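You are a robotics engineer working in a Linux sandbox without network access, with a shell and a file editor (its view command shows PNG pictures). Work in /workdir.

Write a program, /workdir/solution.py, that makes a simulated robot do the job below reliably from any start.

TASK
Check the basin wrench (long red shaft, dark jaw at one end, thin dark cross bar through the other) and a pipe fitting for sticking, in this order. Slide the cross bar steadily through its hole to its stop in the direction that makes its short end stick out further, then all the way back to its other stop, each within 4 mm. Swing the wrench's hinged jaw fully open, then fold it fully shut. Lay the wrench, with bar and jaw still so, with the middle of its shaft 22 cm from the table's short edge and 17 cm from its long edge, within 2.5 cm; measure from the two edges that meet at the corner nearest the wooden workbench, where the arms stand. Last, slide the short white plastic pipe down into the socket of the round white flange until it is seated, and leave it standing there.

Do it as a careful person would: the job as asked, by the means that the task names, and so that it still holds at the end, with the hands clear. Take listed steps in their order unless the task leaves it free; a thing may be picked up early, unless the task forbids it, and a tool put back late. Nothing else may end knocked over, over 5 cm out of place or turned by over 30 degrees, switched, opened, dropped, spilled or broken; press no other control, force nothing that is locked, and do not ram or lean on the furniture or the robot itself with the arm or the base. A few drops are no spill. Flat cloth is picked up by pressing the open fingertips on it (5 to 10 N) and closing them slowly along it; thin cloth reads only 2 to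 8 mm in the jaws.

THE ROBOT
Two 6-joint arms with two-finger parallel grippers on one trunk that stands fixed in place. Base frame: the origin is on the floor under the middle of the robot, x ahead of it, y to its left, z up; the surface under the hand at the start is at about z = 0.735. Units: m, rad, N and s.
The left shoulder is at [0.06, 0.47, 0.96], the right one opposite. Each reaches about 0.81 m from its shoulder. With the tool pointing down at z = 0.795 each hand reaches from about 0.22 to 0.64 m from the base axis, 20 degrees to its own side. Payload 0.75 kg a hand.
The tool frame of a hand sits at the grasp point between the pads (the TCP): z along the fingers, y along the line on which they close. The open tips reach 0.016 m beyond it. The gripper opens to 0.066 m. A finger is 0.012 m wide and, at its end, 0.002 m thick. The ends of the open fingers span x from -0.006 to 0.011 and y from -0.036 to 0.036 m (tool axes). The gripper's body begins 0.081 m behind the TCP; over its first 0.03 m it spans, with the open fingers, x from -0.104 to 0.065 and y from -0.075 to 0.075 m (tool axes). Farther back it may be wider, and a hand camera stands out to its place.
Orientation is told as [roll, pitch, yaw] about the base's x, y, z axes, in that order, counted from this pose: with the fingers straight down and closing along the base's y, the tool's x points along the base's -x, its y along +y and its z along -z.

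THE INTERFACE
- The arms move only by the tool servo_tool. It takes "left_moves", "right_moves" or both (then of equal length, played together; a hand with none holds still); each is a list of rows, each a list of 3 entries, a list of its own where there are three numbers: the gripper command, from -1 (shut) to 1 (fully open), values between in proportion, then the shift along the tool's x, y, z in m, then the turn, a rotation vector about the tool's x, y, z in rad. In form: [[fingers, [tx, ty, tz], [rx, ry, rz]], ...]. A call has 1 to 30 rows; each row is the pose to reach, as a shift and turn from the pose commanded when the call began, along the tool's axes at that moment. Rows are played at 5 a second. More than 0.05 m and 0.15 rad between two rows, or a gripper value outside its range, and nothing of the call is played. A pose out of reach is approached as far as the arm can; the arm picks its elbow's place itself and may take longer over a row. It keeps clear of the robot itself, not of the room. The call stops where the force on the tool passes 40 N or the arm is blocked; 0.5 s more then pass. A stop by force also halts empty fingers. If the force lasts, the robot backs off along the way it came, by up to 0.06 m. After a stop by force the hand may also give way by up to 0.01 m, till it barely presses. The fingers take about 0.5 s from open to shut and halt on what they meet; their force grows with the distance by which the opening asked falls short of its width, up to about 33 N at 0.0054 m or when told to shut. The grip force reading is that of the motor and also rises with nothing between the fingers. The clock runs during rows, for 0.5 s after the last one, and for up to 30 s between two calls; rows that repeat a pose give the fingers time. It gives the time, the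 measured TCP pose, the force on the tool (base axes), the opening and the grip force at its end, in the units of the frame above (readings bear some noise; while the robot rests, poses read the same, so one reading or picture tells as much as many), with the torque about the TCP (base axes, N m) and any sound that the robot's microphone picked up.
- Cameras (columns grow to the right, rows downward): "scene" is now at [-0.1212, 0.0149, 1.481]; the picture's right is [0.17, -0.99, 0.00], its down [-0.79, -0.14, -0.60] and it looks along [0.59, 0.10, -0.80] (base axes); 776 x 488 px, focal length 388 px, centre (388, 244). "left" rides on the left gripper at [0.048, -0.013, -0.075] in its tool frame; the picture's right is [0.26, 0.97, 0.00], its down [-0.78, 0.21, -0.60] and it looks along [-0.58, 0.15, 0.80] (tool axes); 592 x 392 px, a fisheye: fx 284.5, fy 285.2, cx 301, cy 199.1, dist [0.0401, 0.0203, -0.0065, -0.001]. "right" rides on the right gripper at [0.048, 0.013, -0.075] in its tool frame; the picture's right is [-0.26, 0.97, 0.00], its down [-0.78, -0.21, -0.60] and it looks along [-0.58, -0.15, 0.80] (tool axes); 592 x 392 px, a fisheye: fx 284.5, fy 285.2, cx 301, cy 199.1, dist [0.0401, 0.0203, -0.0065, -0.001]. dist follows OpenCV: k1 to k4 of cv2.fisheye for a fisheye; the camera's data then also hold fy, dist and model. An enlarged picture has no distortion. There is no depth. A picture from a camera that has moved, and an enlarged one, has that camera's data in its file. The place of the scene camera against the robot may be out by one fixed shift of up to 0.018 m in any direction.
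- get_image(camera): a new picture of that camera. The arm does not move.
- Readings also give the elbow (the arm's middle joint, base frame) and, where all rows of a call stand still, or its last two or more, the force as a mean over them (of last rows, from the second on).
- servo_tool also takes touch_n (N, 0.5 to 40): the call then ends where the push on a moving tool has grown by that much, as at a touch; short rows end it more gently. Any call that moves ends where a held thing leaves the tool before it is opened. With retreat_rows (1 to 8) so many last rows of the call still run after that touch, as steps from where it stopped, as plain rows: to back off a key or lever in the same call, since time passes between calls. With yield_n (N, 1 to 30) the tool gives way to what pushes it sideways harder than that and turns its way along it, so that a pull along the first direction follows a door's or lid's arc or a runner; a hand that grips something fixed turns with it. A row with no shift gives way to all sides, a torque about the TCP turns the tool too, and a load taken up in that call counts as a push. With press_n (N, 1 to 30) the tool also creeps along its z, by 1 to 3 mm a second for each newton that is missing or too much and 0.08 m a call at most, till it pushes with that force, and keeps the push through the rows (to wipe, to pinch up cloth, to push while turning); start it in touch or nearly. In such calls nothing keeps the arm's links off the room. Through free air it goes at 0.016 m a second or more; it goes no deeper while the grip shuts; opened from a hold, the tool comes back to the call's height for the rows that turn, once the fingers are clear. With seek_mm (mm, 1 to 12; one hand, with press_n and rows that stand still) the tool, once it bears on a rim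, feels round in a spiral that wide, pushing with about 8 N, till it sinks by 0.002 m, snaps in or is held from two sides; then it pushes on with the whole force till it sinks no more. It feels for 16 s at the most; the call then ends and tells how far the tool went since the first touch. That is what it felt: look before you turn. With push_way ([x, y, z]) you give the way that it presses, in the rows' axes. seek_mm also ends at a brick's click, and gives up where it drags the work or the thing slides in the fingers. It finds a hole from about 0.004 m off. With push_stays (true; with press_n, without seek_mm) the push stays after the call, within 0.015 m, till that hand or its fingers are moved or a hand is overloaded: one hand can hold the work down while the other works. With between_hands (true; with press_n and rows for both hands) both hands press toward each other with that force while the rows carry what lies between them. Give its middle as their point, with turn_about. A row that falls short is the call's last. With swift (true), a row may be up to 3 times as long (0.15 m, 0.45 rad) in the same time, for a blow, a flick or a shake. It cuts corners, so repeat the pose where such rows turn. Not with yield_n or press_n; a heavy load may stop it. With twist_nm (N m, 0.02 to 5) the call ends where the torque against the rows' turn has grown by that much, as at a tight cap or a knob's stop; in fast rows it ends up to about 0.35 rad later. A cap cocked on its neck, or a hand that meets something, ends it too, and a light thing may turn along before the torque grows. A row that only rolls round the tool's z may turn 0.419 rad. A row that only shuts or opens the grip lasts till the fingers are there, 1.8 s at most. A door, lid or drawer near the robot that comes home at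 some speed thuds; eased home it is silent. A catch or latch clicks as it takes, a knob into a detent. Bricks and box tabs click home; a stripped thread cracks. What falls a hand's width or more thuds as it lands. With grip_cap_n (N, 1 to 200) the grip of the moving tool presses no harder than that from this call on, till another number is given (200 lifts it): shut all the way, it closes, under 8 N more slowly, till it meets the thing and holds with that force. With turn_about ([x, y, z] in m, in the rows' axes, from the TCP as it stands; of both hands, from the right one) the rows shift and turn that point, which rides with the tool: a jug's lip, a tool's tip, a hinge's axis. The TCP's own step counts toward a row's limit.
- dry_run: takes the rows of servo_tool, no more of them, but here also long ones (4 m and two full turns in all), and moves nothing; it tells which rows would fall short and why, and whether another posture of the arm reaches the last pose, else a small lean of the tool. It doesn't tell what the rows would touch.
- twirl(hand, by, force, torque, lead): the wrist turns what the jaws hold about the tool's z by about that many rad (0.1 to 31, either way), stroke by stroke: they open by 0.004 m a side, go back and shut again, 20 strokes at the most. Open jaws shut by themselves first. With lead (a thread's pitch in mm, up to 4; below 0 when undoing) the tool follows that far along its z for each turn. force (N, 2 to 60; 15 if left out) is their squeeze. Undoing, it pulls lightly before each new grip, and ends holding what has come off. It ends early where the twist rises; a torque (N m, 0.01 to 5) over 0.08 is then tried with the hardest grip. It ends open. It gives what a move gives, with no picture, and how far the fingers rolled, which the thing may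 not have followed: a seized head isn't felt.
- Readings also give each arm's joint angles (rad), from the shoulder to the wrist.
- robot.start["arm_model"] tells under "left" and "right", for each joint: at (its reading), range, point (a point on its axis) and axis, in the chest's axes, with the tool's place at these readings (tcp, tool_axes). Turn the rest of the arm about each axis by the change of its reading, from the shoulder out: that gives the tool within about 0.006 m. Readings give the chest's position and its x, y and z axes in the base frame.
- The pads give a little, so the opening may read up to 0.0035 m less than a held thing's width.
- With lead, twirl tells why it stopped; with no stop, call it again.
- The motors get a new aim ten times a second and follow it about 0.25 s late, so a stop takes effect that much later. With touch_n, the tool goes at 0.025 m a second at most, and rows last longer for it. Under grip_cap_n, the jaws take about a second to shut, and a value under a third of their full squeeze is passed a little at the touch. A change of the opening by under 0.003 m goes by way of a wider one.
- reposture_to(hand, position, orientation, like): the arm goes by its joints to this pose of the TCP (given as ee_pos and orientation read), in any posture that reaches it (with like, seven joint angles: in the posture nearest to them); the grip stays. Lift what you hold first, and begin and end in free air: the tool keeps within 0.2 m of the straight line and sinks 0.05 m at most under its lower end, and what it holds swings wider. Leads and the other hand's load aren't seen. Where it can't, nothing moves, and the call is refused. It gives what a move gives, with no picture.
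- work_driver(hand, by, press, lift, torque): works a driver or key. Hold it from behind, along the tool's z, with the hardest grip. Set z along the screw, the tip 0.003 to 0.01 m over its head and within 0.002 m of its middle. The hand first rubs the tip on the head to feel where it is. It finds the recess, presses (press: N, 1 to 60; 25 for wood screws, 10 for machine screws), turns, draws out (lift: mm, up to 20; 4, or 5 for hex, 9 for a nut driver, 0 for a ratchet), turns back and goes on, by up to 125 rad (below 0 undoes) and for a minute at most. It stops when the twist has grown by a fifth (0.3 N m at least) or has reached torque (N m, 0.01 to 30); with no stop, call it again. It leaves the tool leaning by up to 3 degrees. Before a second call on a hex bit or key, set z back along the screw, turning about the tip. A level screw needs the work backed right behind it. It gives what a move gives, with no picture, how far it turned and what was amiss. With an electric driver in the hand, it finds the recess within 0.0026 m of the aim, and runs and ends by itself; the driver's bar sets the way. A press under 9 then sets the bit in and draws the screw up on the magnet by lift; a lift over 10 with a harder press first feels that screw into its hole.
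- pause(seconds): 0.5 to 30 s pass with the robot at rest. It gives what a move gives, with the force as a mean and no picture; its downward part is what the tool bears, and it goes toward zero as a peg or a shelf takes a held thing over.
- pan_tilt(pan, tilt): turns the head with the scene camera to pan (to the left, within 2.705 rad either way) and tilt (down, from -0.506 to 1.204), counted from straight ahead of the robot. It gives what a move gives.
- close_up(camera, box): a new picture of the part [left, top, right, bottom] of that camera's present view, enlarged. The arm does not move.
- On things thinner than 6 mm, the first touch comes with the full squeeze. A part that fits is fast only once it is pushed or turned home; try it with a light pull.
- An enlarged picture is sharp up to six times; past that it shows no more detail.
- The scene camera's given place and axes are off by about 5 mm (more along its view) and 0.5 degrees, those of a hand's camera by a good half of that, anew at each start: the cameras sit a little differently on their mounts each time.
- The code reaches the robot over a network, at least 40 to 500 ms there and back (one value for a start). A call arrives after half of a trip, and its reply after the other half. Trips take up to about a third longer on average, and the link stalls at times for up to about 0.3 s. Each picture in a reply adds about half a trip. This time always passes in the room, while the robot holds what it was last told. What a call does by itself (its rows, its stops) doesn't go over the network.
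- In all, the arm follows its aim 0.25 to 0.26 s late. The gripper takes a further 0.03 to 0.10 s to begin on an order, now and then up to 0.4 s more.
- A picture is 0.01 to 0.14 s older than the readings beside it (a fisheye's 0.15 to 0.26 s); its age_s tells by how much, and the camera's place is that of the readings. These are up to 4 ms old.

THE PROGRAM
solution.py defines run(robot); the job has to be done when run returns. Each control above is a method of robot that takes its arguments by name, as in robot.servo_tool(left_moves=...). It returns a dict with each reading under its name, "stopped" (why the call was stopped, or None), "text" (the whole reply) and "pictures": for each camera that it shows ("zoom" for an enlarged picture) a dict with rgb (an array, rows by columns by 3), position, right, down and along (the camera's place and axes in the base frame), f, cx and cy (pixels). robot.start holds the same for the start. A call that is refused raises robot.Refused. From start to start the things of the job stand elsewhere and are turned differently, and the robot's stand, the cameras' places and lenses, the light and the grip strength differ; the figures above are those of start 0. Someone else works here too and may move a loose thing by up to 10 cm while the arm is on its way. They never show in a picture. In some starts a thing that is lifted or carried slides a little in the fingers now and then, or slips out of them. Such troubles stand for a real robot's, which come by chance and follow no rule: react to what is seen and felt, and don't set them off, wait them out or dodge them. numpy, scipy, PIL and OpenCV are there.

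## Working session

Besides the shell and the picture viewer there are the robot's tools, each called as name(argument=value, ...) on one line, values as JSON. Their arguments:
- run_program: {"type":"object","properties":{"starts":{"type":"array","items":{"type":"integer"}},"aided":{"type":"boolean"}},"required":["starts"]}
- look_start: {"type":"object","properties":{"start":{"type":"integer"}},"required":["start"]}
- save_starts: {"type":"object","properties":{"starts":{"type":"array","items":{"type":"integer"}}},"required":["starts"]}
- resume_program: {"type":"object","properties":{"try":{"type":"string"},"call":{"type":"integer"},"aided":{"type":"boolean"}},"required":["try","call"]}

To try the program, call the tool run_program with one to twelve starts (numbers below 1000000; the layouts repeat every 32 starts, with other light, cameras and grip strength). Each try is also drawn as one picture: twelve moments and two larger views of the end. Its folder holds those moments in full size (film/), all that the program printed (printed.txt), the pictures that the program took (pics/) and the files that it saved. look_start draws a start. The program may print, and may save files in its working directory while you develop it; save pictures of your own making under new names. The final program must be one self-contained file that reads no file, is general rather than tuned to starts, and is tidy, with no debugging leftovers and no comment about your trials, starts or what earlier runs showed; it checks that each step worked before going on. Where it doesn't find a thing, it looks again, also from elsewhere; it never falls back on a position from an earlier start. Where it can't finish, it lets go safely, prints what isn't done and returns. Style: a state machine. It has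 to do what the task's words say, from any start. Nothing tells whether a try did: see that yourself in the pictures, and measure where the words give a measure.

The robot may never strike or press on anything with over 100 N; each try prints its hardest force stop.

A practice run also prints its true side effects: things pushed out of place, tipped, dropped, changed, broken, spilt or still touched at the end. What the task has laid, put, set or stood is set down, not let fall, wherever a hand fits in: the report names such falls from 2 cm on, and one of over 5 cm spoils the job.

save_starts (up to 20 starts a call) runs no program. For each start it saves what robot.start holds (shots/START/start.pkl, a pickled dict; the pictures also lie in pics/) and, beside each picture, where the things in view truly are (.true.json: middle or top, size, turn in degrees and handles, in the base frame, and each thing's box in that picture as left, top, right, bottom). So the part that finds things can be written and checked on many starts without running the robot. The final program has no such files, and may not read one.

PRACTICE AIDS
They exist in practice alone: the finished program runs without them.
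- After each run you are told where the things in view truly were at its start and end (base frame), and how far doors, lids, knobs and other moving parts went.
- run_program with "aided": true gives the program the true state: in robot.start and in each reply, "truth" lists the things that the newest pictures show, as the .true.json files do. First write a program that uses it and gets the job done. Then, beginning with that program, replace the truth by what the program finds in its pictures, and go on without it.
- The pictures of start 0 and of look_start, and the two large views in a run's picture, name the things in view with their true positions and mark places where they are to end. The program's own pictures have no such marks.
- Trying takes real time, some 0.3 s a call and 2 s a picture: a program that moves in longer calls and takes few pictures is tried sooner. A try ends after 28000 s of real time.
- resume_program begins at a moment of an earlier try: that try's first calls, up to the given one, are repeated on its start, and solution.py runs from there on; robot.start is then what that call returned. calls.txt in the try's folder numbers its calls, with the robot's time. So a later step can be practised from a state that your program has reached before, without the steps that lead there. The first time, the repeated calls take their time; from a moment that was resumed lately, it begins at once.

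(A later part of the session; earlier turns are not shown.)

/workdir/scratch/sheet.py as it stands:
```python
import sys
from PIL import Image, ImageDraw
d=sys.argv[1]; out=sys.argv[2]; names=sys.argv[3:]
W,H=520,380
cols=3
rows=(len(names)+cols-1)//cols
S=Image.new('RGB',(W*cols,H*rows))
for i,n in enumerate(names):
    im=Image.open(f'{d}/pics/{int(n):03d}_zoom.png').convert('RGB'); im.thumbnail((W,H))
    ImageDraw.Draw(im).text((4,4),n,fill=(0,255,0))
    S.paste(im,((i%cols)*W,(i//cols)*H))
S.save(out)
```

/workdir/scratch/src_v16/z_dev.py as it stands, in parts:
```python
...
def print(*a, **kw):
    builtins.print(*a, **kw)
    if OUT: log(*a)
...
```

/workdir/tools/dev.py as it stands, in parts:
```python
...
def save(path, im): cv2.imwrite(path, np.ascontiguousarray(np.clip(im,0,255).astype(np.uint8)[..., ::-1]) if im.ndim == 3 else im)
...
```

```bash
cd /workdir; cat src/b_fit.py src/z_dev.py; sed -n 280,294p src/d_things.py; cat tools/build.sh
```

```text
# ---------------------------------------------------------------- fitting models to pictures

RED, DARK, PALE, BRIGHT = range(4)
BRIGHT_SLOPE = 0.05
FINE_REACHES = (0.004, 0.002, 0.001, 0.0005)


def edge_features(rgb, keenness=1.0):
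    """Redness, darkness, faint and plain brightness, each in units of a clear edge's slope."""
    L = np.log(cv2.GaussianBlur(rgb.astype(np.float32), (0, 0), 1.0) + 6)
    light = L.mean(2)
    return np.dstack([(L[..., 0] - L[..., 1]) / 0.06, -light / 0.025, keenness * light / 0.006, light / BRIGHT_SLOPE])


def depth_in(hull, points):
    """How far 2D points lie inside a convex polygon (negative outside)."""
    e = unit(np.roll(hull, -1, 0) - hull)
    d = points[:, None] - hull
    return (e[:, 0] * d[..., 1] - e[:, 1] * d[..., 0]).min(1)


def along_polygon(corners, step):
    sides = np.roll(corners, -1, 0) - corners
    ends = np.r_[0, np.cumsum(norm(sides))]
    s = np.arange(step / 2, ends[-1], step)
    i = np.searchsorted(ends, s, 'right') - 1
    tangents = unit(sides[i])
    return corners[i] + tangents * (s - ends[i])[:, None], tangents


def outline(view, bodies, poses):
    """Edge points as rows of body, point, tangent (in the body's frame) and kind.

    A body is a list of convex parts: corners, kind, spacing of edge points and, for a mere rim, the way it faces.
    Solid parts hide each other; a rim is hidden by later bodies alone."""
    hulls = []
    for b, (parts, T) in enumerate(zip(bodies, poses)):
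        for corners, kind, step, *facing in parts:
            world = apply(T, corners)
            if facing and unit(view.eye - world[0]) @ T[:3, :3] @ facing[0] < 0.15:
                continue
            uv = view.project(world)
            i = cv2.convexHull(uv.astype(np.float32), returnPoints=False).ravel()
            if len(i) > 2:
                hulls.append((b, corners[i], uv[i], kind, step, not facing))
    rows = [np.zeros((0, 8))]
    for n, (b, corners, _, kind, step, solid) in enumerate(hulls):
        points, tangents = along_polygon(corners, step)
        uv = view.project(apply(poses[b], points))
        ok = np.ones(len(uv), bool)
        for m, other in enumerate(hulls):
            if m != n and other[5] and (solid or other[0] > b):
                ok &= depth_in(other[2], uv) < -0.05
        rows.append(np.c_[np.full(len(uv), b), points, tangents, np.full(len(uv), kind)][ok])
    return np.vstack(rows)


def placed(samples, poses, ahead=0.0):
    world = np.empty((len(samples), 3))
    for b, T in enumerate(poses):
        mine = samples[:, 0] == b
        world[mine] = apply(T, samples[mine, 1:4] + ahead * samples[mine, 4:7])
    return world


def find_edges(view, samples, poses, reach):
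    """For each edge point: pixel, normal, pixels per metre, and the offsets and strengths of nearby edges."""
    world = placed(samples, poses)
    uv = view.project(world)
    tangent = view.project(placed(samples, poses, 0.001)) - uv
    normal = unit(np.c_[tangent[:, 1], -tangent[:, 0]])
    scale = view.f / view.local(world)[:, 2]
    span = int(np.clip(reach * np.median(scale), 4, 90))
    steps = np.arange(-span - 5, span + 6)
    kind = samples[:, 7].astype(int)
    if view.features is None:
        view.features = edge_features(view.rgb)
    profile = 0
    for k in np.linspace(-1, 1, 7):
        mid = uv + tangent * k * np.where(kind == RED, 4.0, 0.8)[:, None]
        q = (mid[:, None] + steps[:, None] * normal[:, None]).astype(np.float32)
        strip = cv2.remap(view.features, q[..., 0], q[..., 1], cv2.INTER_LINEAR, borderMode=cv2.BORDER_REPLICATE)
        profile = profile + strip[np.arange(len(uv)), :, kind] / 7
    slope = (profile[:, :-2] - profile[:, 2:]) / 2
    sharp = slope - cv2.filter2D(slope, -1, np.array([[0.5, 0, 0, 0, 0, 0, 0, 0, 0.5]]), borderType=cv2.BORDER_REPLICATE)
    slope = np.where((kind == PALE)[:, None], np.clip(sharp * np.sign(slope), 0, 2 * np.abs(slope)), slope)[:, 3:-3]
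    a, b, c = slope[:, :-2], slope[:, 1:-1], slope[:, 2:]
    peak = (b > a) & (b >= c) & (b > 0.3)
    strength = np.where(peak, b * b / (1 + b * b), 0)
    offset = steps[5:-5] + np.where(peak, 0.5 * (a - c) / np.minimum(a - 2 * b + c, -1e-6), 0)
    best = np.argsort(-strength, 1)[:, :6]
    return uv, normal, scale, np.take_along_axis(offset, best, 1), np.take_along_axis(strength, best, 1)


class Fit:
    """Moves a model till its outline lies on the pictures' edges.

    poses_of(x) gives the bodies' poses; spread tells how far each part of x may be from the guess."""

    def __init__(self, views, bodies, poses_of, guess, spread, reaches=(0.008, 0.004, 0.002)):
        guess, spread = np.array(guess, float), np.array(spread, float)
        free = np.flatnonzero(spread > 0)
        prior = np.diag(spread[free] ** -2.0)
        self.x, self.doubt = guess.copy(), spread.copy()
        self.samples, self.hit, self.glare = np.zeros((0, 8)), np.zeros(0), np.zeros(0)
        for reach in reaches:
            poses = poses_of(self.x)
            moved = [poses_of(self.x + 1e-5 * (np.arange(len(guess)) == j)) for j in free]
            rows = []
            marks = []  # dev
            for view in views:
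                samples = outline(view, bodies, poses)
                samples = samples[view.shows(placed(samples, poses))]
                if len(samples):
                    uv, normal, scale, offset, strength = find_edges(view, samples, poses, reach)
                    J = np.stack([((view.project(placed(samples, m)) - uv) * normal).sum(1) / 1e-5 for m in moved], 1)
                    rows.append((J, offset, strength, scale, samples, view.glare(uv)))
                    marks.append(np.c_[np.full(len(uv), views.index(view)), uv, normal])  # dev
            if not rows:
                return
            J, offset, strength, scale, self.samples, self.glare = (np.concatenate(c) for c in zip(*rows))
            self.marks = np.concatenate(marks)  # dev
            dx = np.zeros(len(free))
            for s in np.geomspace(reach / 2, max(reach / 10, 0.0002), 14):
                sigma = np.maximum(s * scale, 0.8)
                w = strength * np.exp(-0.5 * ((offset - (J @ dx)[:, None]) / sigma[:, None]) ** 2)
                w *= (0.3 / sigma ** 2 / (w.sum(1) + 0.15))[:, None]
                A = prior + J.T @ (J * w.sum(1)[:, None])
                dx = np.linalg.solve(A, J.T @ (w * offset).sum(1) + prior @ (guess - self.x)[free])
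            self.x[free] += dx
            self.doubt[free] = np.sqrt(np.diag(np.linalg.inv(A)))
            near = np.abs(offset - (J @ dx)[:, None]) < np.maximum(0.0007 * scale, 1.5)[:, None]
            self.hit = (strength * near).max(1)

    def support(self, body=None, least=12):
        """The share of a body's outline that lies on edges; 0 if too little of it is in view. What is lost in glare counts for little."""
        mine = np.ones(len(self.hit), bool) if body is None else self.samples[:, 0] == body
        count = (1 - 0.75 * self.glare * (1 - self.hit))[mine].sum()
        return self.hit[mine].sum() / max(count, least) if mine.sum() >= least / 2 else 0.0


import pickle
np.set_printoptions(suppress=True, linewidth=200)
import builtins
def log(*a):
    if OUT: builtins.print(*a, file=OUT[0], flush=True)
    else: builtins.print(*a)
def print(*a, **kw):
    builtins.print(*a, **kw)
    if OUT: log(*a)
OUT = []
def truth(reply, name):
    for t in reply.get('truth', []):
        if t['name'] == name: return t
class Spy:
    def __init__(s, robot): s.r = robot; s.start = robot.start; s.Refused = robot.Refused; s.n = 0; s.last = robot.start; s.f = open('trace.txt', 'w'); OUT[:] = [open('out.txt', 'w')]
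    def __getattr__(s, name):
        def call(**kw):
            r = getattr(s.r, name)(**kw); s.n += 1; s.last = r; report(s)
            side = 'left' if 'left_moves' in kw or kw.get('hand') == 'left' else 'right'
            opts = {k: (np.degrees(v).round().astype(int).tolist() if k == 'like' else v) for k, v in kw.items() if not k.endswith('_moves') and k not in ('position', 'orientation')}
            extra = [l for l in r['text'].split('\n') if not l.startswith(('t:', 'left_', 'right_', 'chest', 'head', 'left joints', 'right joints'))]
            s.f.write(f"{s.n} {name} {opts} t={r.get('t')} " + (f"{side} p={r[side+'_ee_pos']} o={r[side+'_orientation']} F={r[side+'_force']} T={r[side+'_ft_torque']} w={r[side+'_grip_width']} g={r[side+'_grasp_force']} " if 'left_ee_pos' in r else '') + ' | '.join(extra)[:400] + '\n'); s.f.flush()
            return r
        return call
def state(reply):
    w, b, j = (truth(reply, n) for n in ('basin wrench', 'wrench cross bar', 'wrench jaw'))
    return f"W {w and (w['centre'], w['yaw'], w['tilt'])} bar {b and b['now']} jaw {j and j['now']}"

SEEN = {}
KEPT = []
def report(robot):
    for t in robot.last.get('truth', []): SEEN[t['name']] = t
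    if not SEEN: return ''
    now = {t['name'] for t in robot.last.get('truth', [])}
    def g(n, f): return (f(SEEN[n]) + ('' if n in now else '?')) if n in SEEN else '-'
    pose = lambda t: '%d,%d,%d y%d t%d' % (*[round(c * 1000) for c in t['centre']], t['yaw'], t['tilt'])
    return ' | '.join(['W ' + g('basin wrench', pose), g('wrench cross bar', lambda t: str(t['now'])), g('wrench jaw', lambda t: str(t['now'])),
                       'P ' + g('white pipe stub', pose), 'F ' + g('socket flange', pose)])
def meta(view):
    d = {k: v for k, v in view.__dict__.items() if k not in ('rgb', 'features', 'blind')}
    d['blind'] = None if view.blind is None else np.packbits(view.blind)
    d['sum'] = int(view.rgb.astype(np.int64).sum())
    return d
def keep(kind, views, **kw):
    KEPT.append({'kind': kind, 'views': [meta(v) for v in views], 'truth': copy.deepcopy(SEEN), **copy.deepcopy(kw)})
def save_kept():
    pickle.dump(KEPT, open('log.pkl', 'wb'))
import os
class Pk(pickle.Pickler):
    def persistent_id(s, o):
        if isinstance(o, Spy): return 'robot'
        if isinstance(o, type) and globals().get(o.__name__) is o and o.__module__ == Job.__module__: return 'c:' + o.__name__
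class Unpk(pickle.Unpickler):
    def persistent_load(s, p): return s.robot if p == 'robot' else globals()[p[2:]]
def checkpoint(job, name, **kw):
    if 'truth' not in job.robot.start or name in ('set_up', 'calibrate', 'recover'): return
    job.bench.whole.features = None
    with open('ck_%03d_%s.pkl' % (job.robot.n, name), 'wb') as f:
        Pk(f).dump({'job': job, 'name': name, 'n': job.robot.n, 'start': job.robot.start, 'seen': SEEN, **kw})
def restore(robot, path):
    u = Unpk(open(path, 'rb')); u.robot = robot; D = u.load()
    robot.n, robot.start = D['n'], D['start']; SEEN.update(D['seen'])
    def load(p): u = Unpk(open(p, 'rb')); u.robot = robot; return u.load()
    upgrade(D, path, load)
    return D
def upgrade(D, path, load):
    import glob
    b = D['job'].bench
    if not hasattr(b, 'eaves'):
        b.low = b.tall = b.eaves = np.inf
        if b.clutter:
            b.low, b.tall, b.eaves = b.clutter[0][0], b.clutter[1][0], b.clutter[1][0]
            for f in sorted(glob.glob(os.path.dirname(path) + '/ck_*slide_bar_out.pkl'))[:1]: b.eaves = np.minimum(b.eaves, load(f)['job'].bench.clutter[1][0])
    if not hasattr(b, 'told'): b.told = []
            return max((Thing.fit(self, views, x, reaches) for x in starts), key=lambda fit: self.merit(views[0], fit))

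        across = best(guess, np.outer([0, -0.011, 0.011], Y), self.reaches)
        return best(across.x, np.outer([0, -1, 1, -2, 2, -3, 3, -4, 4], X * 0.003), self.reaches[2:])

    def shading(self, view, fit):
        """The brightness across it, in rows along the part of it that is in view."""
        T = flat_frame(*fit.x)
        across = unit(np.cross(T[:3, 0], view.eye - T[:3, 3])) * PIPE_RADIUS
        points = apply(T, np.outer(np.linspace(-0.045, 0.045, 46), X))[:, None] + np.outer(self.breadth, across)
        uv = view.project(points).astype(np.float32)
        return cv2.remap(view.features[..., BRIGHT], uv[..., 0], uv[..., 1], cv2.INTER_LINEAR)[view.shows(points).all(1)]

    def merit(self, view, fit):
        """Its shading runs smoothly round it, unless a hand's shadow lies on it; another thing within the outline makes a step."""
#!/bin/bash
# usage: build.sh [extra.py]   |   build.sh final   |   build.sh resume runs/NNN/ck_x.pkl
cd /workdir
if [ "$1" = final ]; then cat src/[a-y]_*.py | grep -v '# dev$' | sed 's/  # final$//' > solution.py
elif [ "$1" = resume ]; then cat src/[a-z]_*.py | grep -v '# final$' > solution.py
cat >> solution.py <<EOT
def run(robot):
    D = restore(Spy(robot), '/workdir/$2')
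    D['job'].run_from(getattr(D['job'], D['name']))
EOT
else cat src/[a-z]_*.py $1 | grep -v '# final$' > solution.py; fi
python3 -m py_compile solution.py
```

```bash
cd /workdir; cat src/c_arm.py
```

```text
# ---------------------------------------------------------------- the arms

JOINTS = [0, 1, 3, 4, 5, 6]
OPEN = 0.066
TIP = 0.016
PADS = np.array([0.004, 0, TIP / 2])
FINGERTIPS = np.array([[0.004, -OPEN / 2, TIP], [0.004, OPEN / 2, TIP]])
WEDGE = np.array([(0.0086, 0, TIP), (-0.0012, 0, TIP), (0.0086, 0.0014, TIP), (0.0133, 0.002, -0.008),
                  (0.0133, 0.0124, -0.008), (-0.0093, 0.002, -0.008), (-0.0093, 0.0124, -0.008)])
KNUCKLE = np.array([(x, y, -0.04) for x in (-0.019, 0.019) for y in (0.004, 0.03)])
FINGERS = [[((WEDGE + Y * OPEN / 2) * [1, side, 1], DARK, 0.0005) for side in (-1, 1)]]
HAND_BODY = np.array([(x, y, z) for x in (-0.104, -0.02, 0.065) for y in (-0.075, 0, 0.075) for z in (-0.081, -0.125)]
                     + [(x, y, -0.23) for x in (-0.05, 0.05) for y in (-0.05, 0.05)])
HAND_OUTLINE = np.vstack([HAND_BODY] + [np.linspace((0.012, 0.038, TIP), (0.03, 0.075, -0.081), 12) * [x, y, 1]
                                        for x in (-1, 1) for y in (-1, 1)])
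STAND_FRONT, STAND_TOP = 0.17, 0.835
TALL_CLUTTER = 0.07
SHOULDER_STRENGTH, COMPLIANCE = 17.2, 0.003
TRUST = np.array([0.6, 0.6, 0.6, 0.3, 0.3, 0.3])


class Chain:
    """The kinematics of one arm."""

    def __init__(self, model, chest):
        self.at = np.array(model['at'])[JOINTS]
        self.range = np.array(model['range'])[JOINTS]
        self.points = apply(chest, np.array(model['point'])[JOINTS])
        self.axes = unit(np.array(model['axis'])[JOINTS]) @ chest[:3, :3].T
        self.tool = chest @ frame(nearest_rotation(np.array(model['tool_axes']).T), model['tcp'])
        T, J, points = self.forward(np.zeros(6))
        self.home = T, points, J[3:].T

    def forward(self, q):
        """The tool's pose, the Jacobian and the joints' places."""
        T = np.eye(4)
        points, axes = np.empty((2, 6, 3))
        for j, (a, p, d) in enumerate(zip(self.axes, self.points, q - self.at)):
            points[j], axes[j] = T[:3, :3] @ p + T[:3, 3], T[:3, :3] @ a
            R = turn(a * d)
            T = T @ frame(R, p - R @ p)
        T = T @ self.tool
        return T, np.vstack([np.cross(axes, T[:3, 3] - points).T, axes.T]), points

    def pose(self, q):
        return self.forward(q)[0]

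    def posture(self, T):
        """The joint angles that reach T with the elbow up and the wrist bent forward, or None."""
        home, points, axes = self.home
        shoulder, out = points[1], np.cross(axes[1], Z)
        upper, fore = points[2] - shoulder, points[4] - points[2]
        wrist = apply(T @ inv(home), points[4]) - shoulder
        a, b, c = norm(upper), norm(fore), norm(wrist)
        if not abs(a - b) < c < a + b:
            return None
        lean = np.arctan2(norm(wrist[:2]), wrist[2])
        q1 = np.arctan2(np.cross(out, wrist) @ axes[0], out @ wrist)
        q2 = lean - np.arccos((a * a + c * c - b * b) / (2 * a * c)) - np.arctan2(upper @ out, upper[2])
        q3 = lean + np.arccos((b * b + c * c - a * a) / (2 * b * c)) - np.arctan2(fore @ out, fore[2]) - q2
        basis = np.array([axes[3], axes[4], np.cross(axes[3], axes[4])])
        M = basis @ (turn(axes[0] * q1) @ turn(axes[1] * (q2 + q3))).T @ T[:3, :3] @ home[:3, :3].T @ basis.T
        q4, q5 = np.arctan2(M[1, 0], -M[2, 0]), np.arctan2(np.hypot(M[1, 0], M[2, 0]), M[0, 0])
        q6 = np.arctan2(M[0, 1], M[0, 2]) * np.sign(axes[3] @ axes[5])
        return np.array([q1, q2, q3, q4, q5, q6])

    def margin(self, q):
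        return np.minimum(q - self.range[:, 0], self.range[:, 1] - q).min()


class Arm:
    """One arm. Poses are true ones: the joints' zero errors are taken out, and their friction is aimed past."""

    def __init__(self, robot, side):
        self.robot, self.side = robot, side
        start = robot.start
        chest = frame(nearest_rotation(np.array(start['chest axes']).T), start['chest position'])
        self.chain = Chain(start['arm_model'][side], chest)
        self.shoulder = self.chain.points[1]
        self.base, self.zero = np.eye(4), np.zeros(6)
        self.fingers, self.weight, self.strength = 1.0, 0.0, SHOULDER_STRENGTH
        self.read(start)
        self.mount = self.told_mount = inv(self.chain.pose(self.q)) @ View(start['pictures'][side]).told
        self.blind = None
        self.aim = self.q + self.lags(self.q).mean(0)

    def read(self, reply):
        side = self.side
        R = Rotation.from_euler('xyz', reply[side + '_orientation']).as_matrix() @ DOWN
        self.q = self.joints_at(frame(R, reply[side + '_ee_pos']), np.array(reply[side + '_joint angles'])[JOINTS])
        self.width = reply[side + '_grip_width']
        self.bearing = reply[side + '_force'][2]
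        self.stopped = reply.get('stopped') or ('it fell short' if 'out of reach' in reply.get('text', '') else None)

    def joints_at(self, T, near):
        A, J, _ = self.chain.forward(near)
        weight = np.array([5.0, 5, 5, 1, 1, 1])
        J = J * weight[:, None]
        return near + np.linalg.solve(J.T @ J + 0.003 * np.eye(6), J.T @ (gap(A, T) * weight))

    @property
    def pose(self):
        return self.base @ self.chain.pose(self.q + self.zero)

    def azimuth(self, point):
        return np.arctan2(point[1] - self.shoulder[1], point[0] - self.shoulder[0])

    def lags(self, q):
        """How far the aim must lie from each joint to move it down, and to move it up its range."""
        T, J, points = self.chain.forward(q)
        reach = 0.5 * (norm((points[4] - points[1])[:2]) + norm((T[:3, 3] - points[1])[:2]))
        return np.array([[-0.003, -0.010 - 0.06 * reach, -0.0115, -0.0015, -0.003, -0.0015],
                         [0.003, 0.002, 0.001, 0.0015, 0.003, 0.0015]]) + np.outer([0.008, COMPLIANCE], J[2] * self.weight)

    def give(self, force):
        """How far the tool must be sent beyond what it touches to press down with this force."""
        return force * COMPLIANCE * (self.chain.forward(self.q)[1][2] ** 2).sum()

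    def play(self, aims, fingers=None):
        """Sends joint aims as rows."""
        fingers = self.fingers if fingers is None else float(fingers)
        for k in range(0, len(aims), 30):
            back = inv(self.chain.pose(self.aim))
            steps = [back @ self.chain.pose(a) for a in aims[k:k + 30]]
            rows = [[fingers, D[:3, 3].tolist(), rotvec(D[:3, :3]).tolist()] for D in steps]
            self.read(self.robot.servo_tool(**{self.side + '_moves': rows}))
            self.fingers, self.aim = fingers, aims[k + len(rows) - 1]
            if self.stopped:
                self.aim = self.q.copy()
                raise Trouble('the %s arm was stopped: %s' % (self.side, self.stopped))

    def run_joints(self, path, free=True):
        """Runs through true joint angles. In free air, where the arm ends tells where its aim lies."""
        aim, aims = self.aim, []
        held, way = self.q.copy(), np.zeros(6)
        for q in np.array(path) - self.zero:
            low, high = self.lags(q)
            moves = np.abs(q - held) > 0.001
            way = np.where(moves, np.sign(q - held), way)
            held = np.where(moves, q, held)
            target = np.where(moves, q + np.where(way > 0, high, low), aim)
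            g = gap(self.chain.pose(aim), self.chain.pose(target))
            n = int(max(1, np.ceil(norm(g[:3]) / 0.045), np.ceil(norm(g[3:]) / 0.135)))
            aims += list(np.linspace(aim, target, n + 1)[1:])
            aim = target
        before = self.q, self.aim  # dev
        self.play(aims + [aim])
        keep('move', [], side=self.side, q0=before[0], aim0=before[1], aims=np.array(aims), path=np.array(path) - self.zero, q=self.q, way=way, free=free, width=self.width)  # dev
        if free:
            low, high = self.lags(self.q)
            self.aim = self.aim + (way != 0) * TRUST * (self.q + np.where(way > 0, high, low) - self.aim)

    def relax(self):
        """Stops pushing on or holding up whatever the hand is at."""
        self.weight = 0.0
        self.play(list(np.linspace(self.aim, self.q + self.lags(self.q).mean(0), 3)[1:]))

    def room(self, T):
        """How far the hand keeps from the robot's stand and the arm's own foot."""
        points = apply(T, HAND_OUTLINE)
        stand = np.maximum(points[:, 0] - STAND_FRONT, points[:, 2] - STAND_TOP)
        return min(stand.min(), norm((points - self.shoulder)[:, :2]).min() - 0.14)

    def strain(self, q):
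        """Grows as a posture nears a joint's end, a straight elbow or wrist, or the stand; infinite where it is no good."""
        slack = np.array([(self.chain.margin(q - self.zero) - 0.03) / 0.25, (q[2] - 0.8) / 0.55,
                          (q[4] - 0.2) / 0.35, (self.room(self.chain.pose(q)) - 0.005) / 0.02])
        return np.inf if slack.min() < 0 else (np.maximum(0, 1 - slack) ** 2).sum()

    def joint_path(self, poses, start=None):
        """True joint angles for poses in a row, or None if the arm cannot run through them. A joint may fall a little short at its end."""
        path, back, last = [], inv(self.base), start
        for T in poses:
            q = self.chain.posture(back @ T)
            if q is None:
                return None
            near = self.zero if last is None else last
            q = near + wrap(q - near)
            if self.chain.margin(q - self.zero) < -0.06 or (last is not None and np.abs(q - last).max() > 2.0):
                return None
            last = np.clip(q - self.zero, *(self.chain.range + [0.01, -0.01]).T) + self.zero
            path.append(last)
        return path

    def cost(self, poses):
        """How awkward it is to run through these poses; infinite if it cannot be done."""
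        path = self.joint_path(poses)
        return np.inf if path is None else max(map(self.strain, path))

    def moment(self, q, weight):
        """The torque that the arm and its load put on the shoulder."""
        T, _, points = self.chain.forward(q)
        return norm((np.array([points[2], points[4], T[:3, 3]]) - points[1])[:, :2]) @ [12, 18, 4.5 + weight]

    def can_carry(self, poses, weight):
        """Whether the shoulder is strong enough to rise wherever these poses ask it to."""
        path = self.joint_path(poses)
        return path is not None and all(b[1] >= a[1] or self.moment(a, weight) < self.strength for a, b in zip(path, path[1:]))

    def travel(self, T, height, load=np.zeros((0, 3)), headroom=lambda points: 0):
        """Goes to T by turning the joints evenly. On the way the shoulder lifts the fingers and their load (points in the
        tool's frame) to a height above the table, or to the headroom where that is more, and the hand's body over the tall things."""
        def clearance(q):
            pose = self.base @ self.chain.pose(q)
            tips, body, whole = (apply(pose, np.vstack(parts)) - Z * TABLE for parts in ([FINGERTIPS, load], [HAND_BODY], [HAND_OUTLINE, load]))
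            return np.array([tips[:, 2].min(), body[:, 2].min(), (whole[:, 2] - headroom(whole)).min(), self.room(self.chain.pose(q))])

        goal = self.joint_path([T])
        if goal is None:
            raise Trouble('a pose is out of the %s arm\'s reach' % self.side)
        start, end = self.q + self.zero, goal[0]
        distance = max(norm(gap(self.pose, T)[:3]) / 0.033, norm(end - start) / 0.13)
        n = int(distance * (1.5 if len(load) else 1)) + 3
        ease = (1 - np.cos(np.linspace(0, np.pi, n + 1)[1:])) / 4 + np.linspace(0, 0.5, n + 1)[1:]
        path = start + np.outer(ease, end - start)
        first, last = clearance(start), clearance(end)
        for i, q in enumerate(path[:-1], 1):
            least = np.min([[height, max(height, TALL_CLUTTER + 0.005), 0, 0.035], first + 0.025 * i, last + 0.025 * (n - i)], 0)
            while (clearance(q) < least).any() and q[1] > -0.8:
                q[1] -= 0.005
        self.run_joints(path)

    def follow(self, poses, free=True):
        path = self.joint_path(poses, self.q + self.zero)
        if path is None:
            raise Trouble('a pose is out of the %s arm\'s reach' % self.side)
        self.run_joints(path, free)

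    def go(self, T, step=0.015, free=True):
        self.follow(between(self.pose, T, step, step * 4 + 0.02), free)

    def grip(self, opening):
        """Sets the fingers; 0 shuts them hard."""
        self.play([self.aim] * 4, np.clip(2 * opening / OPEN - 1, -1, 1))

    def look(self, box=(60, 0, 540, 330)):
        view = View(self.robot.close_up(camera=self.side, box=list(box))['pictures']['zoom'])
        view.joints = self.joints_at(view.told @ inv(self.told_mount), self.q)
        self.place(view)
        view.blind = self.blind if self.fingers > 0.9 else self.finger_mask(view)
        return view

    def place(self, view):
        view.pose = self.base @ self.chain.pose(view.joints + self.zero) @ self.mount

    def finger_mask(self, view):
        mask = np.zeros(view.rgb.shape[:2], np.uint8)
        for side in (-1, 1):
            corners = apply(view.pose @ inv(self.mount), (np.vstack([WEDGE, KNUCKLE]) + Y * self.width / 2) * [1, side, 1])
            cv2.fillConvexPoly(mask, cv2.convexHull(view.project(corners).astype(np.int32)), 1)
        dark = view.rgb.mean(2) < 0.35 * view.white.mean()
        return cv2.dilate(cv2.dilate(mask, np.ones((13, 13))) * dark, np.ones((7, 7))) > 0

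    def viewpoint(self, target, distance, yaw=0.0, pitch=0.0, roll=0.0):
        """A good pose to look at a target from, near the one asked for, or None. The yaw counts from straight out."""
        options = []
        for lean, short in itertools.product((0, -0.15, 0.15, -0.3, -0.45), (0, 0.05, 0.1)):
            out = turn(Z * self.azimuth(target))
            R = out @ turn(Y * lean) @ turn(Z * yaw) @ turn(Y * pitch) @ turn(X * roll) @ DOWN
            sight = self.mount[:3, 3] + self.mount[:3, :3] @ unit([0, -0.35, 1]) * distance
            T = frame(R, target - out @ X * short - R @ sight)
            if apply(T, np.vstack([FINGERTIPS, HAND_BODY]))[:, 2].min() > TABLE + 0.085:
                options.append((self.cost([T]) + 0.5 * abs(lean) + 3 * short, T))
        cost, T = min(options, key=first_of, default=(np.inf, None))
        return T if np.isfinite(cost) else None

    def calibrate(self, views):
        """Finds the joints' zero errors and the camera's seat from points that the views share. Tells whether it could."""
        grey = np.array([cv2.cvtColor(v.rgb, cv2.COLOR_RGB2GRAY) for v in views])
        dark = cv2.morphologyEx((grey.max(0) < 75).astype(np.uint8), cv2.MORPH_OPEN, np.ones((3, 3)))
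        patches = cv2.connectedComponents(cv2.dilate(dark, np.ones((13, 13))))[1]
        self.blind = np.isin(patches, patches[-1]) & (patches > 0)
        sift, equalise = cv2.SIFT_create(1500, contrastThreshold=0.008), cv2.createCLAHE(3, (6, 6))
        found = [sift.detectAndCompute(equalise.apply(g), (~self.blind).astype(np.uint8)) for g in grey]
        pairs = []
        for i, j in itertools.combinations(range(len(views)), 2):
            a, b = shared_points(found[i], found[j], views[i])
            pairs += [(i, j, *u, *v) for u, v in zip(views[i].local_ray(a), views[j].local_ray(b))]
        if len(pairs) < 200:
            return False
        pairs = np.array(pairs)
        first, second = pairs[:, :2].T.astype(int)
        tips = self.seen_fingertips(views)
        spread = np.array([0.001, 0.003, 0.01, 0.1, 0.1, 0.2, 0.004, 0.004, 0.004, 0.005, 0.005, 0.005])

        def misses(x):
            mount = nudged(self.told_mount, x[6:])
            T = np.array([self.chain.pose(v.joints + x[:6]) @ mount for v in views])
            a = np.einsum('nij,nj->ni', T[first, :3, :3], pairs[:, 2:5])
            b = np.einsum('nij,nj->ni', T[second, :3, :3], pairs[:, 5:8])
            stride = T[second, :3, 3] - T[first, :3, 3]
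            na, nb = np.cross(stride, a), np.cross(stride, b)
            pixels = (na * b).sum(1) / np.hypot(norm(na), norm(nb)) * views[0].f
            pixels = np.sign(pixels) * softness * np.sqrt(np.log1p((pixels / softness) ** 2))
            seat = [] if tips is None else (apply(mount, tips) - FINGERTIPS).ravel() / 0.0003
            return np.r_[pixels, seat, 2 * x / spread]

        x = np.zeros(12)
        for softness in (20, 4, 1):
            fit = least_squares(misses, x, x_scale=spread)
            x = fit.x
        log('calibrated', self.side, len(views), len(pairs), tips is not None, np.degrees(x[:6]).round(2), (x[6:9] * 1000).round(1), np.degrees(x[9:]).round(2), np.median(np.abs(fit.fun)).round(2))  # dev
        if tips is None or np.median(np.abs(fit.fun)) > 0.5:
            return False
        self.base, self.zero, self.mount = np.eye(4), x[:6], nudged(self.told_mount, x[6:])
        for view in views:
            view.blind = self.blind
            self.place(view)
        return True

    def seen_fingertips(self, views):
        """The open fingertips in the camera's frame, from each pixel's brightest moment; None if they are unclear."""
        view = copy.copy(views[0])
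        view.rgb = np.max([v.rgb for v in views], 0)
        view.pose, view.features = self.told_mount, None
        view.blind = np.min([norm(view.pixels() - uv) for uv in view.project(FINGERTIPS)], 0) > view.f / 6

        def poses(x):
            return [frame(turn(Z * x[3]), x[:3])]

        fit = Fit([view], FINGERS, poses, np.zeros(4), [0.005, 0.005, 0.005, 0.007], (0.012, 0.006, 0.003, 0.001))
        return view.local(apply(poses(fit.x)[0], FINGERTIPS)) if fit.support() > 0.7 else None


def shared_points(first, second, view):
    """The pixels of two pictures that show the same points."""
    none = np.zeros((2, 0, 2))
    if min(len(first[0]), len(second[0])) < 15:
        return none
    good = [a for a, b in cv2.BFMatcher().knnMatch(first[1], second[1], k=2) if a.distance < 0.75 * b.distance]
    if len(good) < 15:
        return none
    a = np.array([first[0][m.queryIdx].pt for m in good])
    b = np.array([second[0][m.trainIdx].pt for m in good])
    K = np.array([[view.f, 0, view.centre[0]], [0, view.f, view.centre[1]], [0, 0, 1]])
    ok = cv2.findEssentialMat(a, b, K, cv2.RANSAC, 0.999, 0.8)[1]
    if ok is None or ok.sum() < 12:
        return none
    keep = np.flatnonzero(ok)[::max(1, int(ok.sum()) // 80)]
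    return a[keep], b[keep]
```

```bash
cd /workdir; python3 - <<'E'
from PIL import Image, ImageDraw
L=[('094_start555',234),('094_start555',244),('094_start557',220),('094_start556',247),('094_start556',256),('094_start557',231)]
S=Image.new('RGB',(1500,1000))
for i,(d,n) in enumerate(L):
    im=Image.open(f'runs/{d}/pics/{n:03d}_zoom.png').convert('RGB'); print(im.size); im.thumbnail((500,500))
    ImageDraw.Draw(im).text((4,4),f'{d} {n}',fill=(0,255,0)); S.paste(im,((i%3)*500,(i//3)*500))
S.save('scratch/s556b.png')
E
cat src/a_geo.py | sed -n 60,182p; cat tools/dev.py
```

```text
(592, 592)
(592, 592)
(592, 592)
(592, 592)
(592, 592)
(592, 592)


def wrap(angle):
    return (angle + np.pi) % (2 * np.pi) - np.pi


def apply(T, points):
    return np.asarray(points, float) @ T[:3, :3].T + T[:3, 3]


def inv(T):
    return frame(T[:3, :3].T, -T[:3, :3].T @ T[:3, 3])


def shifted(T, d):
    return frame(T[:3, :3], T[:3, 3] + d)


def nudged(T, x):
    """T shifted by x[:3] and turned about its own origin by x[3:], both in the outer axes."""
    return frame(turn(x[3:6]) @ T[:3, :3], T[:3, 3] + x[:3])


def swung(T, point, rotation):
    """T turned about a point."""
    R = turn(rotation)
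    return frame(R, point - R @ point) @ T


def gap(A, B):
    """The shift and turn that nudge A to B."""
    return np.r_[B[:3, 3] - A[:3, 3], rotvec(B[:3, :3] @ A[:3, :3].T)]


def between(A, B, step=0.01, angle=0.05):
    """Poses on the straight way from A to B, without A."""
    g = gap(A, B)
    n = int(max(1, np.ceil(norm(g[:3]) / step), np.ceil(norm(g[3:]) / angle)))
    return [nudged(A, g * i / n) for i in range(1, n + 1)]


def ring(centre, axis, radius, n=32):
    a = unit(axis)
    u = unit(np.cross(a, Z if abs(a[2]) < 0.9 else X))
    t = np.linspace(0, 2 * np.pi, n, endpoint=False)[:, None]
    return np.asarray(centre, float) + radius * (np.cos(t) * u + np.sin(t) * np.cross(a, u))


def rod(a, b, radius, n=32):
    d = np.subtract(b, a)
    return np.vstack([ring(a, d, radius, n), ring(b, d, radius, n)])


def prism(outline, z0, z1):
    return np.array([(x, y, z) for x, y in outline for z in (z0, z1)], float)


def whiteness(rgb):
    """The colour of the lit table: that of a picture's bright parts."""
    colours = rgb[::4, ::4].reshape(-1, 3)
    return np.median(colours[colours.min(1) >= np.percentile(colours.min(1), 92)], 0)


class View:
    """An enlarged (undistorted) picture with its camera."""

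    def __init__(self, data):
        self.rgb = data['rgb']
        self.white = whiteness(self.rgb)
        self.f = float(data['f'])
        self.centre = np.array([data['cx'], data['cy']], float)
        axes = np.array([data['right'], data['down'], data['along']], float).T
        self.told = frame(nearest_rotation(axes), data['position'])
        self.pose = self.told
        self.joints = None
        self.blind = None
        self.features = None

    @property
    def eye(self):
        return self.pose[:3, 3]

    def local(self, points):
        return (np.asarray(points, float) - self.eye) @ self.pose[:3, :3]

    def project(self, points):
        q = self.local(points)
        return q[..., :2] / np.maximum(q[..., 2:], 0.01) * self.f + self.centre

    def local_ray(self, uv):
        m = (np.asarray(uv, float) - self.centre) / self.f
        return unit(np.concatenate([m, np.ones(m.shape[:-1] + (1,))], -1))

    def hit(self, uv, z):
        d = self.local_ray(uv) @ self.pose[:3, :3].T
        return self.eye + d * ((z - self.eye[2]) / d[..., 2])[..., None]

    def shows(self, points):
        uv, size = self.project(points), np.array(self.rgb.shape[1::-1])
        ok = (self.local(points)[..., 2] > 0.03) & ((uv > 3) & (uv < size - 4)).all(-1)
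        if self.blind is not None:
            i = np.clip(np.round(uv), 0, size - 1).astype(int)
            ok &= ~self.blind[i[..., 1], i[..., 0]]
        return ok

    def glare(self, uv):
        """Whether the picture is burnt out at these pixels."""
        c, r = np.round(uv).astype(int).T
        return np.mean([self.rgb[r + i, c + j].min(-1) for i in (-2, 0, 2) for j in (-2, 0, 2)], 0) > 250

    def pixels(self):
        return np.dstack(np.meshgrid(*map(np.arange, self.rgb.shape[1::-1])))

    def from_above(self, middle, n, cell, z):
        """The picture laid on the plane z, n cells each way from the middle (rows run along y), and which cells it shows."""
        s = np.arange(-n, n + 1) * cell
        x, y = np.meshgrid(middle[0] + s, middle[1] + s)
        points = np.dstack([x, y, np.full(x.shape, z)])
        uv = np.clip(self.project(points), -9999, 9999).astype(np.float32)
        smooth = cv2.GaussianBlur(self.rgb, (0, 0), max(0.3, 0.3 * cell * self.f / norm(points[n, n] - self.eye)))
        return cv2.remap(smooth, uv[..., 0], uv[..., 1], cv2.INTER_LINEAR, borderMode=cv2.BORDER_REPLICATE), self.shows(points)


import sys, glob, json, os
for _f in sorted(glob.glob(os.environ.get('SRC','/workdir/src')+'/[a-z]_*.py')): exec(compile(''.join('\n' if l.endswith('# final\n') else l for l in open(_f)), _f, 'exec'))
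def save(path, im): cv2.imwrite(path, np.ascontiguousarray(np.clip(im,0,255).astype(np.uint8)[..., ::-1]) if im.ndim == 3 else im)
def grid(ims, cols, w=None):
    if w: ims = [cv2.resize(i, (w, int(i.shape[0]*w/i.shape[1])), interpolation=cv2.INTER_AREA) for i in ims]
    H = max(i.shape[0] for i in ims); W = max(i.shape[1] for i in ims); rows = (len(ims)+cols-1)//cols
    out = np.zeros((H*rows, W*cols, 3), np.uint8)
    for k, i in enumerate(ims):
        if i.ndim == 2: i = np.dstack([i]*3)
        out[k//cols*H:k//cols*H+i.shape[0], k%cols*W:k%cols*W+i.shape[1]] = i
    return out
def load_view(path):
    d = json.load(open(path[:-4]+'.json')); d['rgb'] = cv2.imread(path)[..., ::-1].copy(); return View(d)
def ortho(view, T, xr, yr, res):
    xs = np.arange(xr[0], xr[1], res); ys = np.arange(yr[1], yr[0], -res); A, B = np.meshgrid(xs, ys)
    uv = view.project(apply(T, np.dstack([A, B, 0*A]))).astype(np.float32)
    return cv2.remap(view.rgb, uv[..., 0], uv[..., 1], cv2.INTER_CUBIC)
def marks(view, fit, v=0, scale=1):
    im = cv2.resize(view.rgb, None, fx=scale, fy=scale, interpolation=cv2.INTER_CUBIC)
    for m, h in zip(fit.marks, fit.hit):
        if m[0] == v: cv2.circle(im, tuple(((m[1:3]+0.5)*scale*8-4).astype(int).tolist()), 8, (0, 255, 0) if h > 0.4 else (0, 80, 255), -1, cv2.LINE_AA, 3)
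    return im
def crop(im, uv, m=20, size=400):
    lo = uv.min(0)-m; hi = uv.max(0)+m; c = (lo+hi)/2; s = (hi-lo).max()
    M = np.array([[size/s, 0, size/2-c[0]*size/s], [0, size/s, size/2-c[1]*size/s]])
    return cv2.warpAffine(im, M, (size, size), flags=cv2.INTER_CUBIC)
def views_of(run, key='views'):
    D = pickle.load(open(f'/workdir/runs/{run}/log.pkl','rb')); out = []
    for d in D[key]:
        v = View.__new__(View); v.__dict__.update(d); v.white = whiteness(v.rgb); out.append(v)
    return out, D

_PICS = {}
def records(run, kind=None, name=None):
    """Kept records of a run, with their views loaded."""
    run = sorted(glob.glob(f'/workdir/runs/{run}*'))[0]
    out = []
    if run not in _PICS:
        _PICS[run] = [(p, json.load(open(p[:-4] + '.json'))) for p in sorted(glob.glob(run + '/pics/*zoom.png'))]
    for r in pickle.load(open(run + '/log.pkl', 'rb')):
        if (kind and r['kind'] != kind) or (name and r.get('name') != name): continue
        views = []
        for m in r['views']:
            v = View.__new__(View); v.__dict__.update(m); v.features = None; v.rgb = None
            for p, j in _PICS[run]:
                if abs(j['f'] - m['f']) < 0.2 and norm(np.array(j['position']) - m['told'][:3, 3]) < 0.0003 and norm(np.array(j['along']) - m['told'][:3, 2]) < 0.002:
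                    rgb = cv2.imread(p)[..., ::-1].copy()
                    if int(rgb.astype(np.int64).sum()) == m['sum']: v.rgb, v.path = rgb, p; break
            if v.rgb is None: continue
            if m['blind'] is not None: v.blind = np.unpackbits(m['blind'])[:v.rgb[..., 0].size].reshape(v.rgb.shape[:2]) > 0
            views.append(v)
        out.append({**r, 'views': views, 'run': os.path.basename(run)})
    return out
```

View /workdir/scratch/s556b.png

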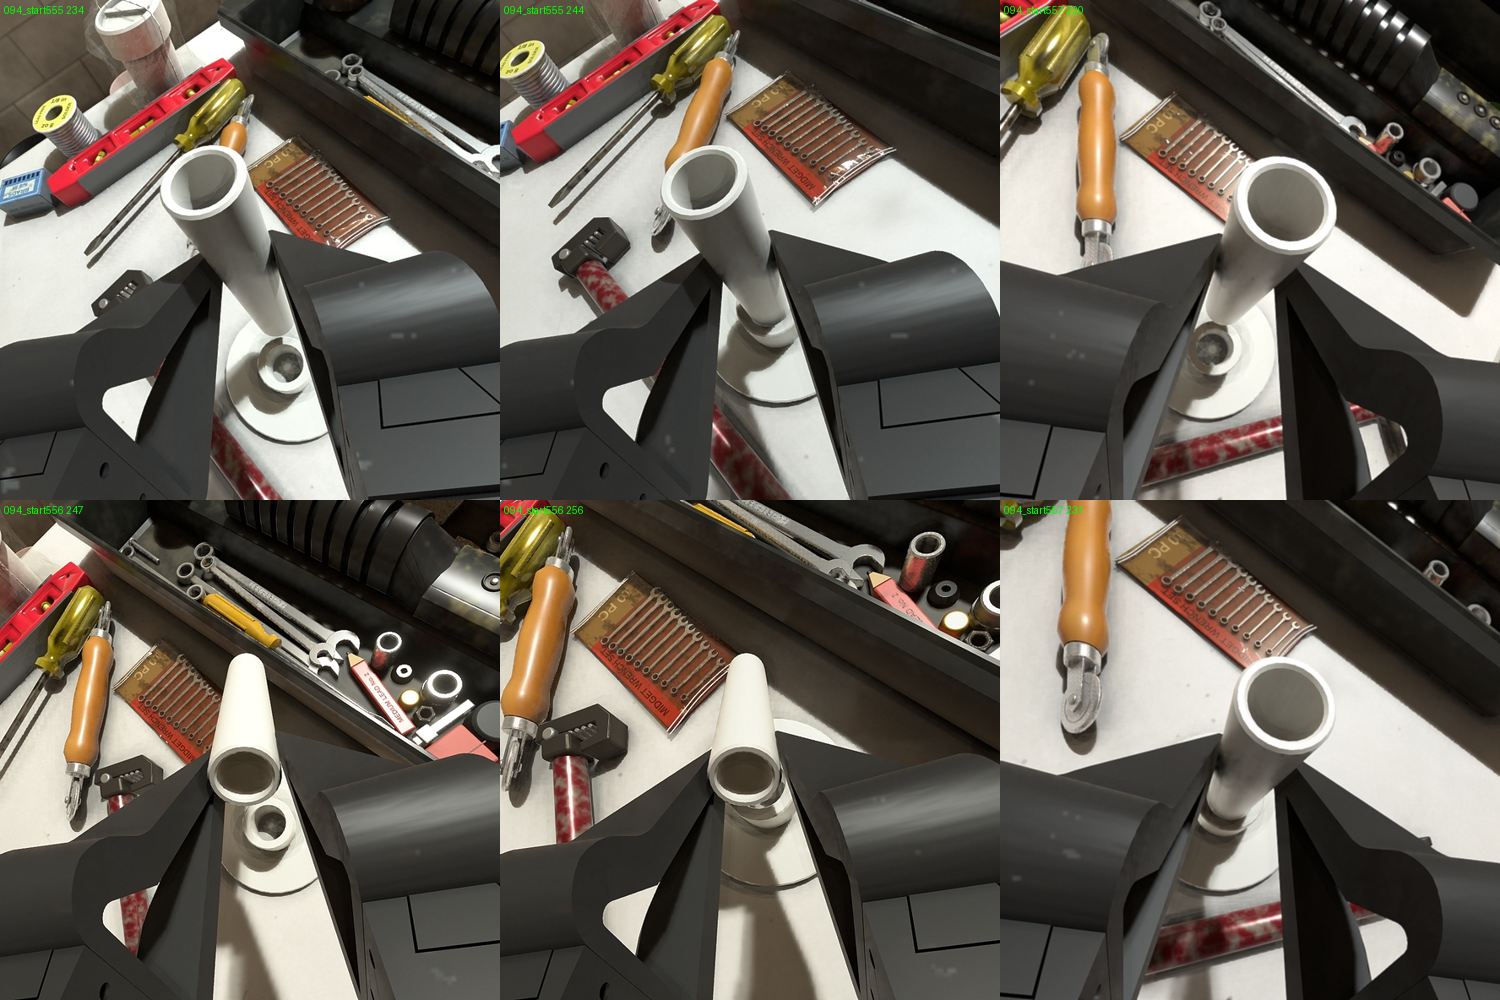

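```bash
cd /workdir; python3 scratch/sheet.py runs/094_start556 scratch/s556c.png 205 207 215 216 225 230 233 240 241; ls scratch/*.py | tr '\n' ' '; for d in runs/0[7-9]*; do [ -f $d/log.pkl ] && echo -n "$(basename $d) "; done
```

```text
scratch/a3.py scratch/b1.py scratch/b2.py scratch/b3.py scratch/b4.py scratch/ba.py scratch/c1.py scratch/c2.py scratch/c3.py scratch/c4.py scratch/common.py scratch/e1.py scratch/e10.py scratch/e2.py scratch/e3.py scratch/e30.py scratch/e4.py scratch/e40.py scratch/e41.py scratch/e5.py scratch/e6.py scratch/e7.py scratch/e8.py scratch/e9.py scratch/e_show.py scratch/ed1.py scratch/ed15.py scratch/ed2.py scratch/ed3.py scratch/ed4.py scratch/ed5.py scratch/ed6.py scratch/ed7.py scratch/f1.py scratch/f2.py scratch/final_v11.py scratch/final_v13.py scratch/final_v14.py scratch/final_v15.py scratch/final_v16.py scratch/final_v9.py scratch/fr.py scratch/g1.py scratch/g2.py scratch/g3.py scratch/g4.py scratch/h1.py scratch/hs.py scratch/i1.py scratch/i2.py scratch/i3.py scratch/i4.py scratch/i5.py scratch/i6.py scratch/i7.py scratch/id.py scratch/id2.py scratch/idle.py scratch/jawerr.py scratch/jawstat.py scratch/k1.py scratch/k10.py scratch/k2.py scratch/k3.py scratch/k4.py scratch/k5.py scratch/k6.py scratch/k7.py scratch/k8.py scratch/k9.py scratch/m1.py scratch/m10.py scratch/m2.py scratch/m3.py scratch/m4.py scratch/m5.py scratch/m6.py scratch/m7.py scratch/m8.py scratch/m9.py scratch/n1.py scratch/n2.py scratch/n3.py scratch/noop.py scratch/o1.py scratch/p1.py scratch/p2.py scratch/p3.py scratch/p4.py scratch/p5.py scratch/p6.py scratch/p7.py scratch/p8.py scratch/q0.py scratch/q1.py scratch/q10.py scratch/q11.py scratch/q2.py scratch/q3.py scratch/q4.py scratch/q5.py scratch/q6.py scratch/q7.py scratch/q8.py scratch/q9.py scratch/r1.py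 scratch/r10.py scratch/r11.py scratch/r12.py scratch/r13.py scratch/r2.py scratch/r3.py scratch/r4.py scratch/r5.py scratch/r6.py scratch/r7.py scratch/r8.py scratch/r9.py scratch/s1.py scratch/s2.py scratch/s3.py scratch/s4.py scratch/sheet.py scratch/t1.py scratch/t2.py scratch/t3.py scratch/tiltend.py scratch/tz.py scratch/v1.py scratch/v10.py scratch/v11.py scratch/v2.py scratch/v3.py scratch/v4.py scratch/v5.py scratch/v6.py scratch/v7.py scratch/v8.py scratch/v9.py scratch/w1.py scratch/w2.py scratch/w3.py scratch/w4.py scratch/w5.py scratch/x_com.py scratch/z1.py 070_start436 071_start436 072_start440 072_start441 072_start442 072_start443 072_start444 072_start445 072_start446 072_start447 072_start448 072_start449 072_start450 072_start451 076_start124 076_start216 076_start227 076_start257 076_start310 076_start357 076_start420 076_start430 076_start438 076_start445 076_start461 076_start80 081_start461 082_start461 083_start461 084_start464 084_start465 084_start466 084_start467 084_start468 084_start469 084_start470 084_start471 084_start472 084_start473 084_start474 084_start475 085_start357 085_start451 085_start465 085_start476 085_start477 085_start478 085_start479 085_start480 085_start481 085_start482 085_start483 085_start484 087_start497 087_start498 087_start499 087_start500 087_start501 087_start502 087_start503 087_start504 087_start505 087_start506 087_start507 087_start508 088_start509 088_start510 088_start511 088_start512 088_start513 088_start514 088_start515 088_start516 088_start517 088_start518 088_start519 088_start520 090_start523 092_start220 092_start241 092_start435 092_start523 092_start533 092_start534 092_start535 092_start536 092_start537 092_start538 092_start539 092_start540 
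```

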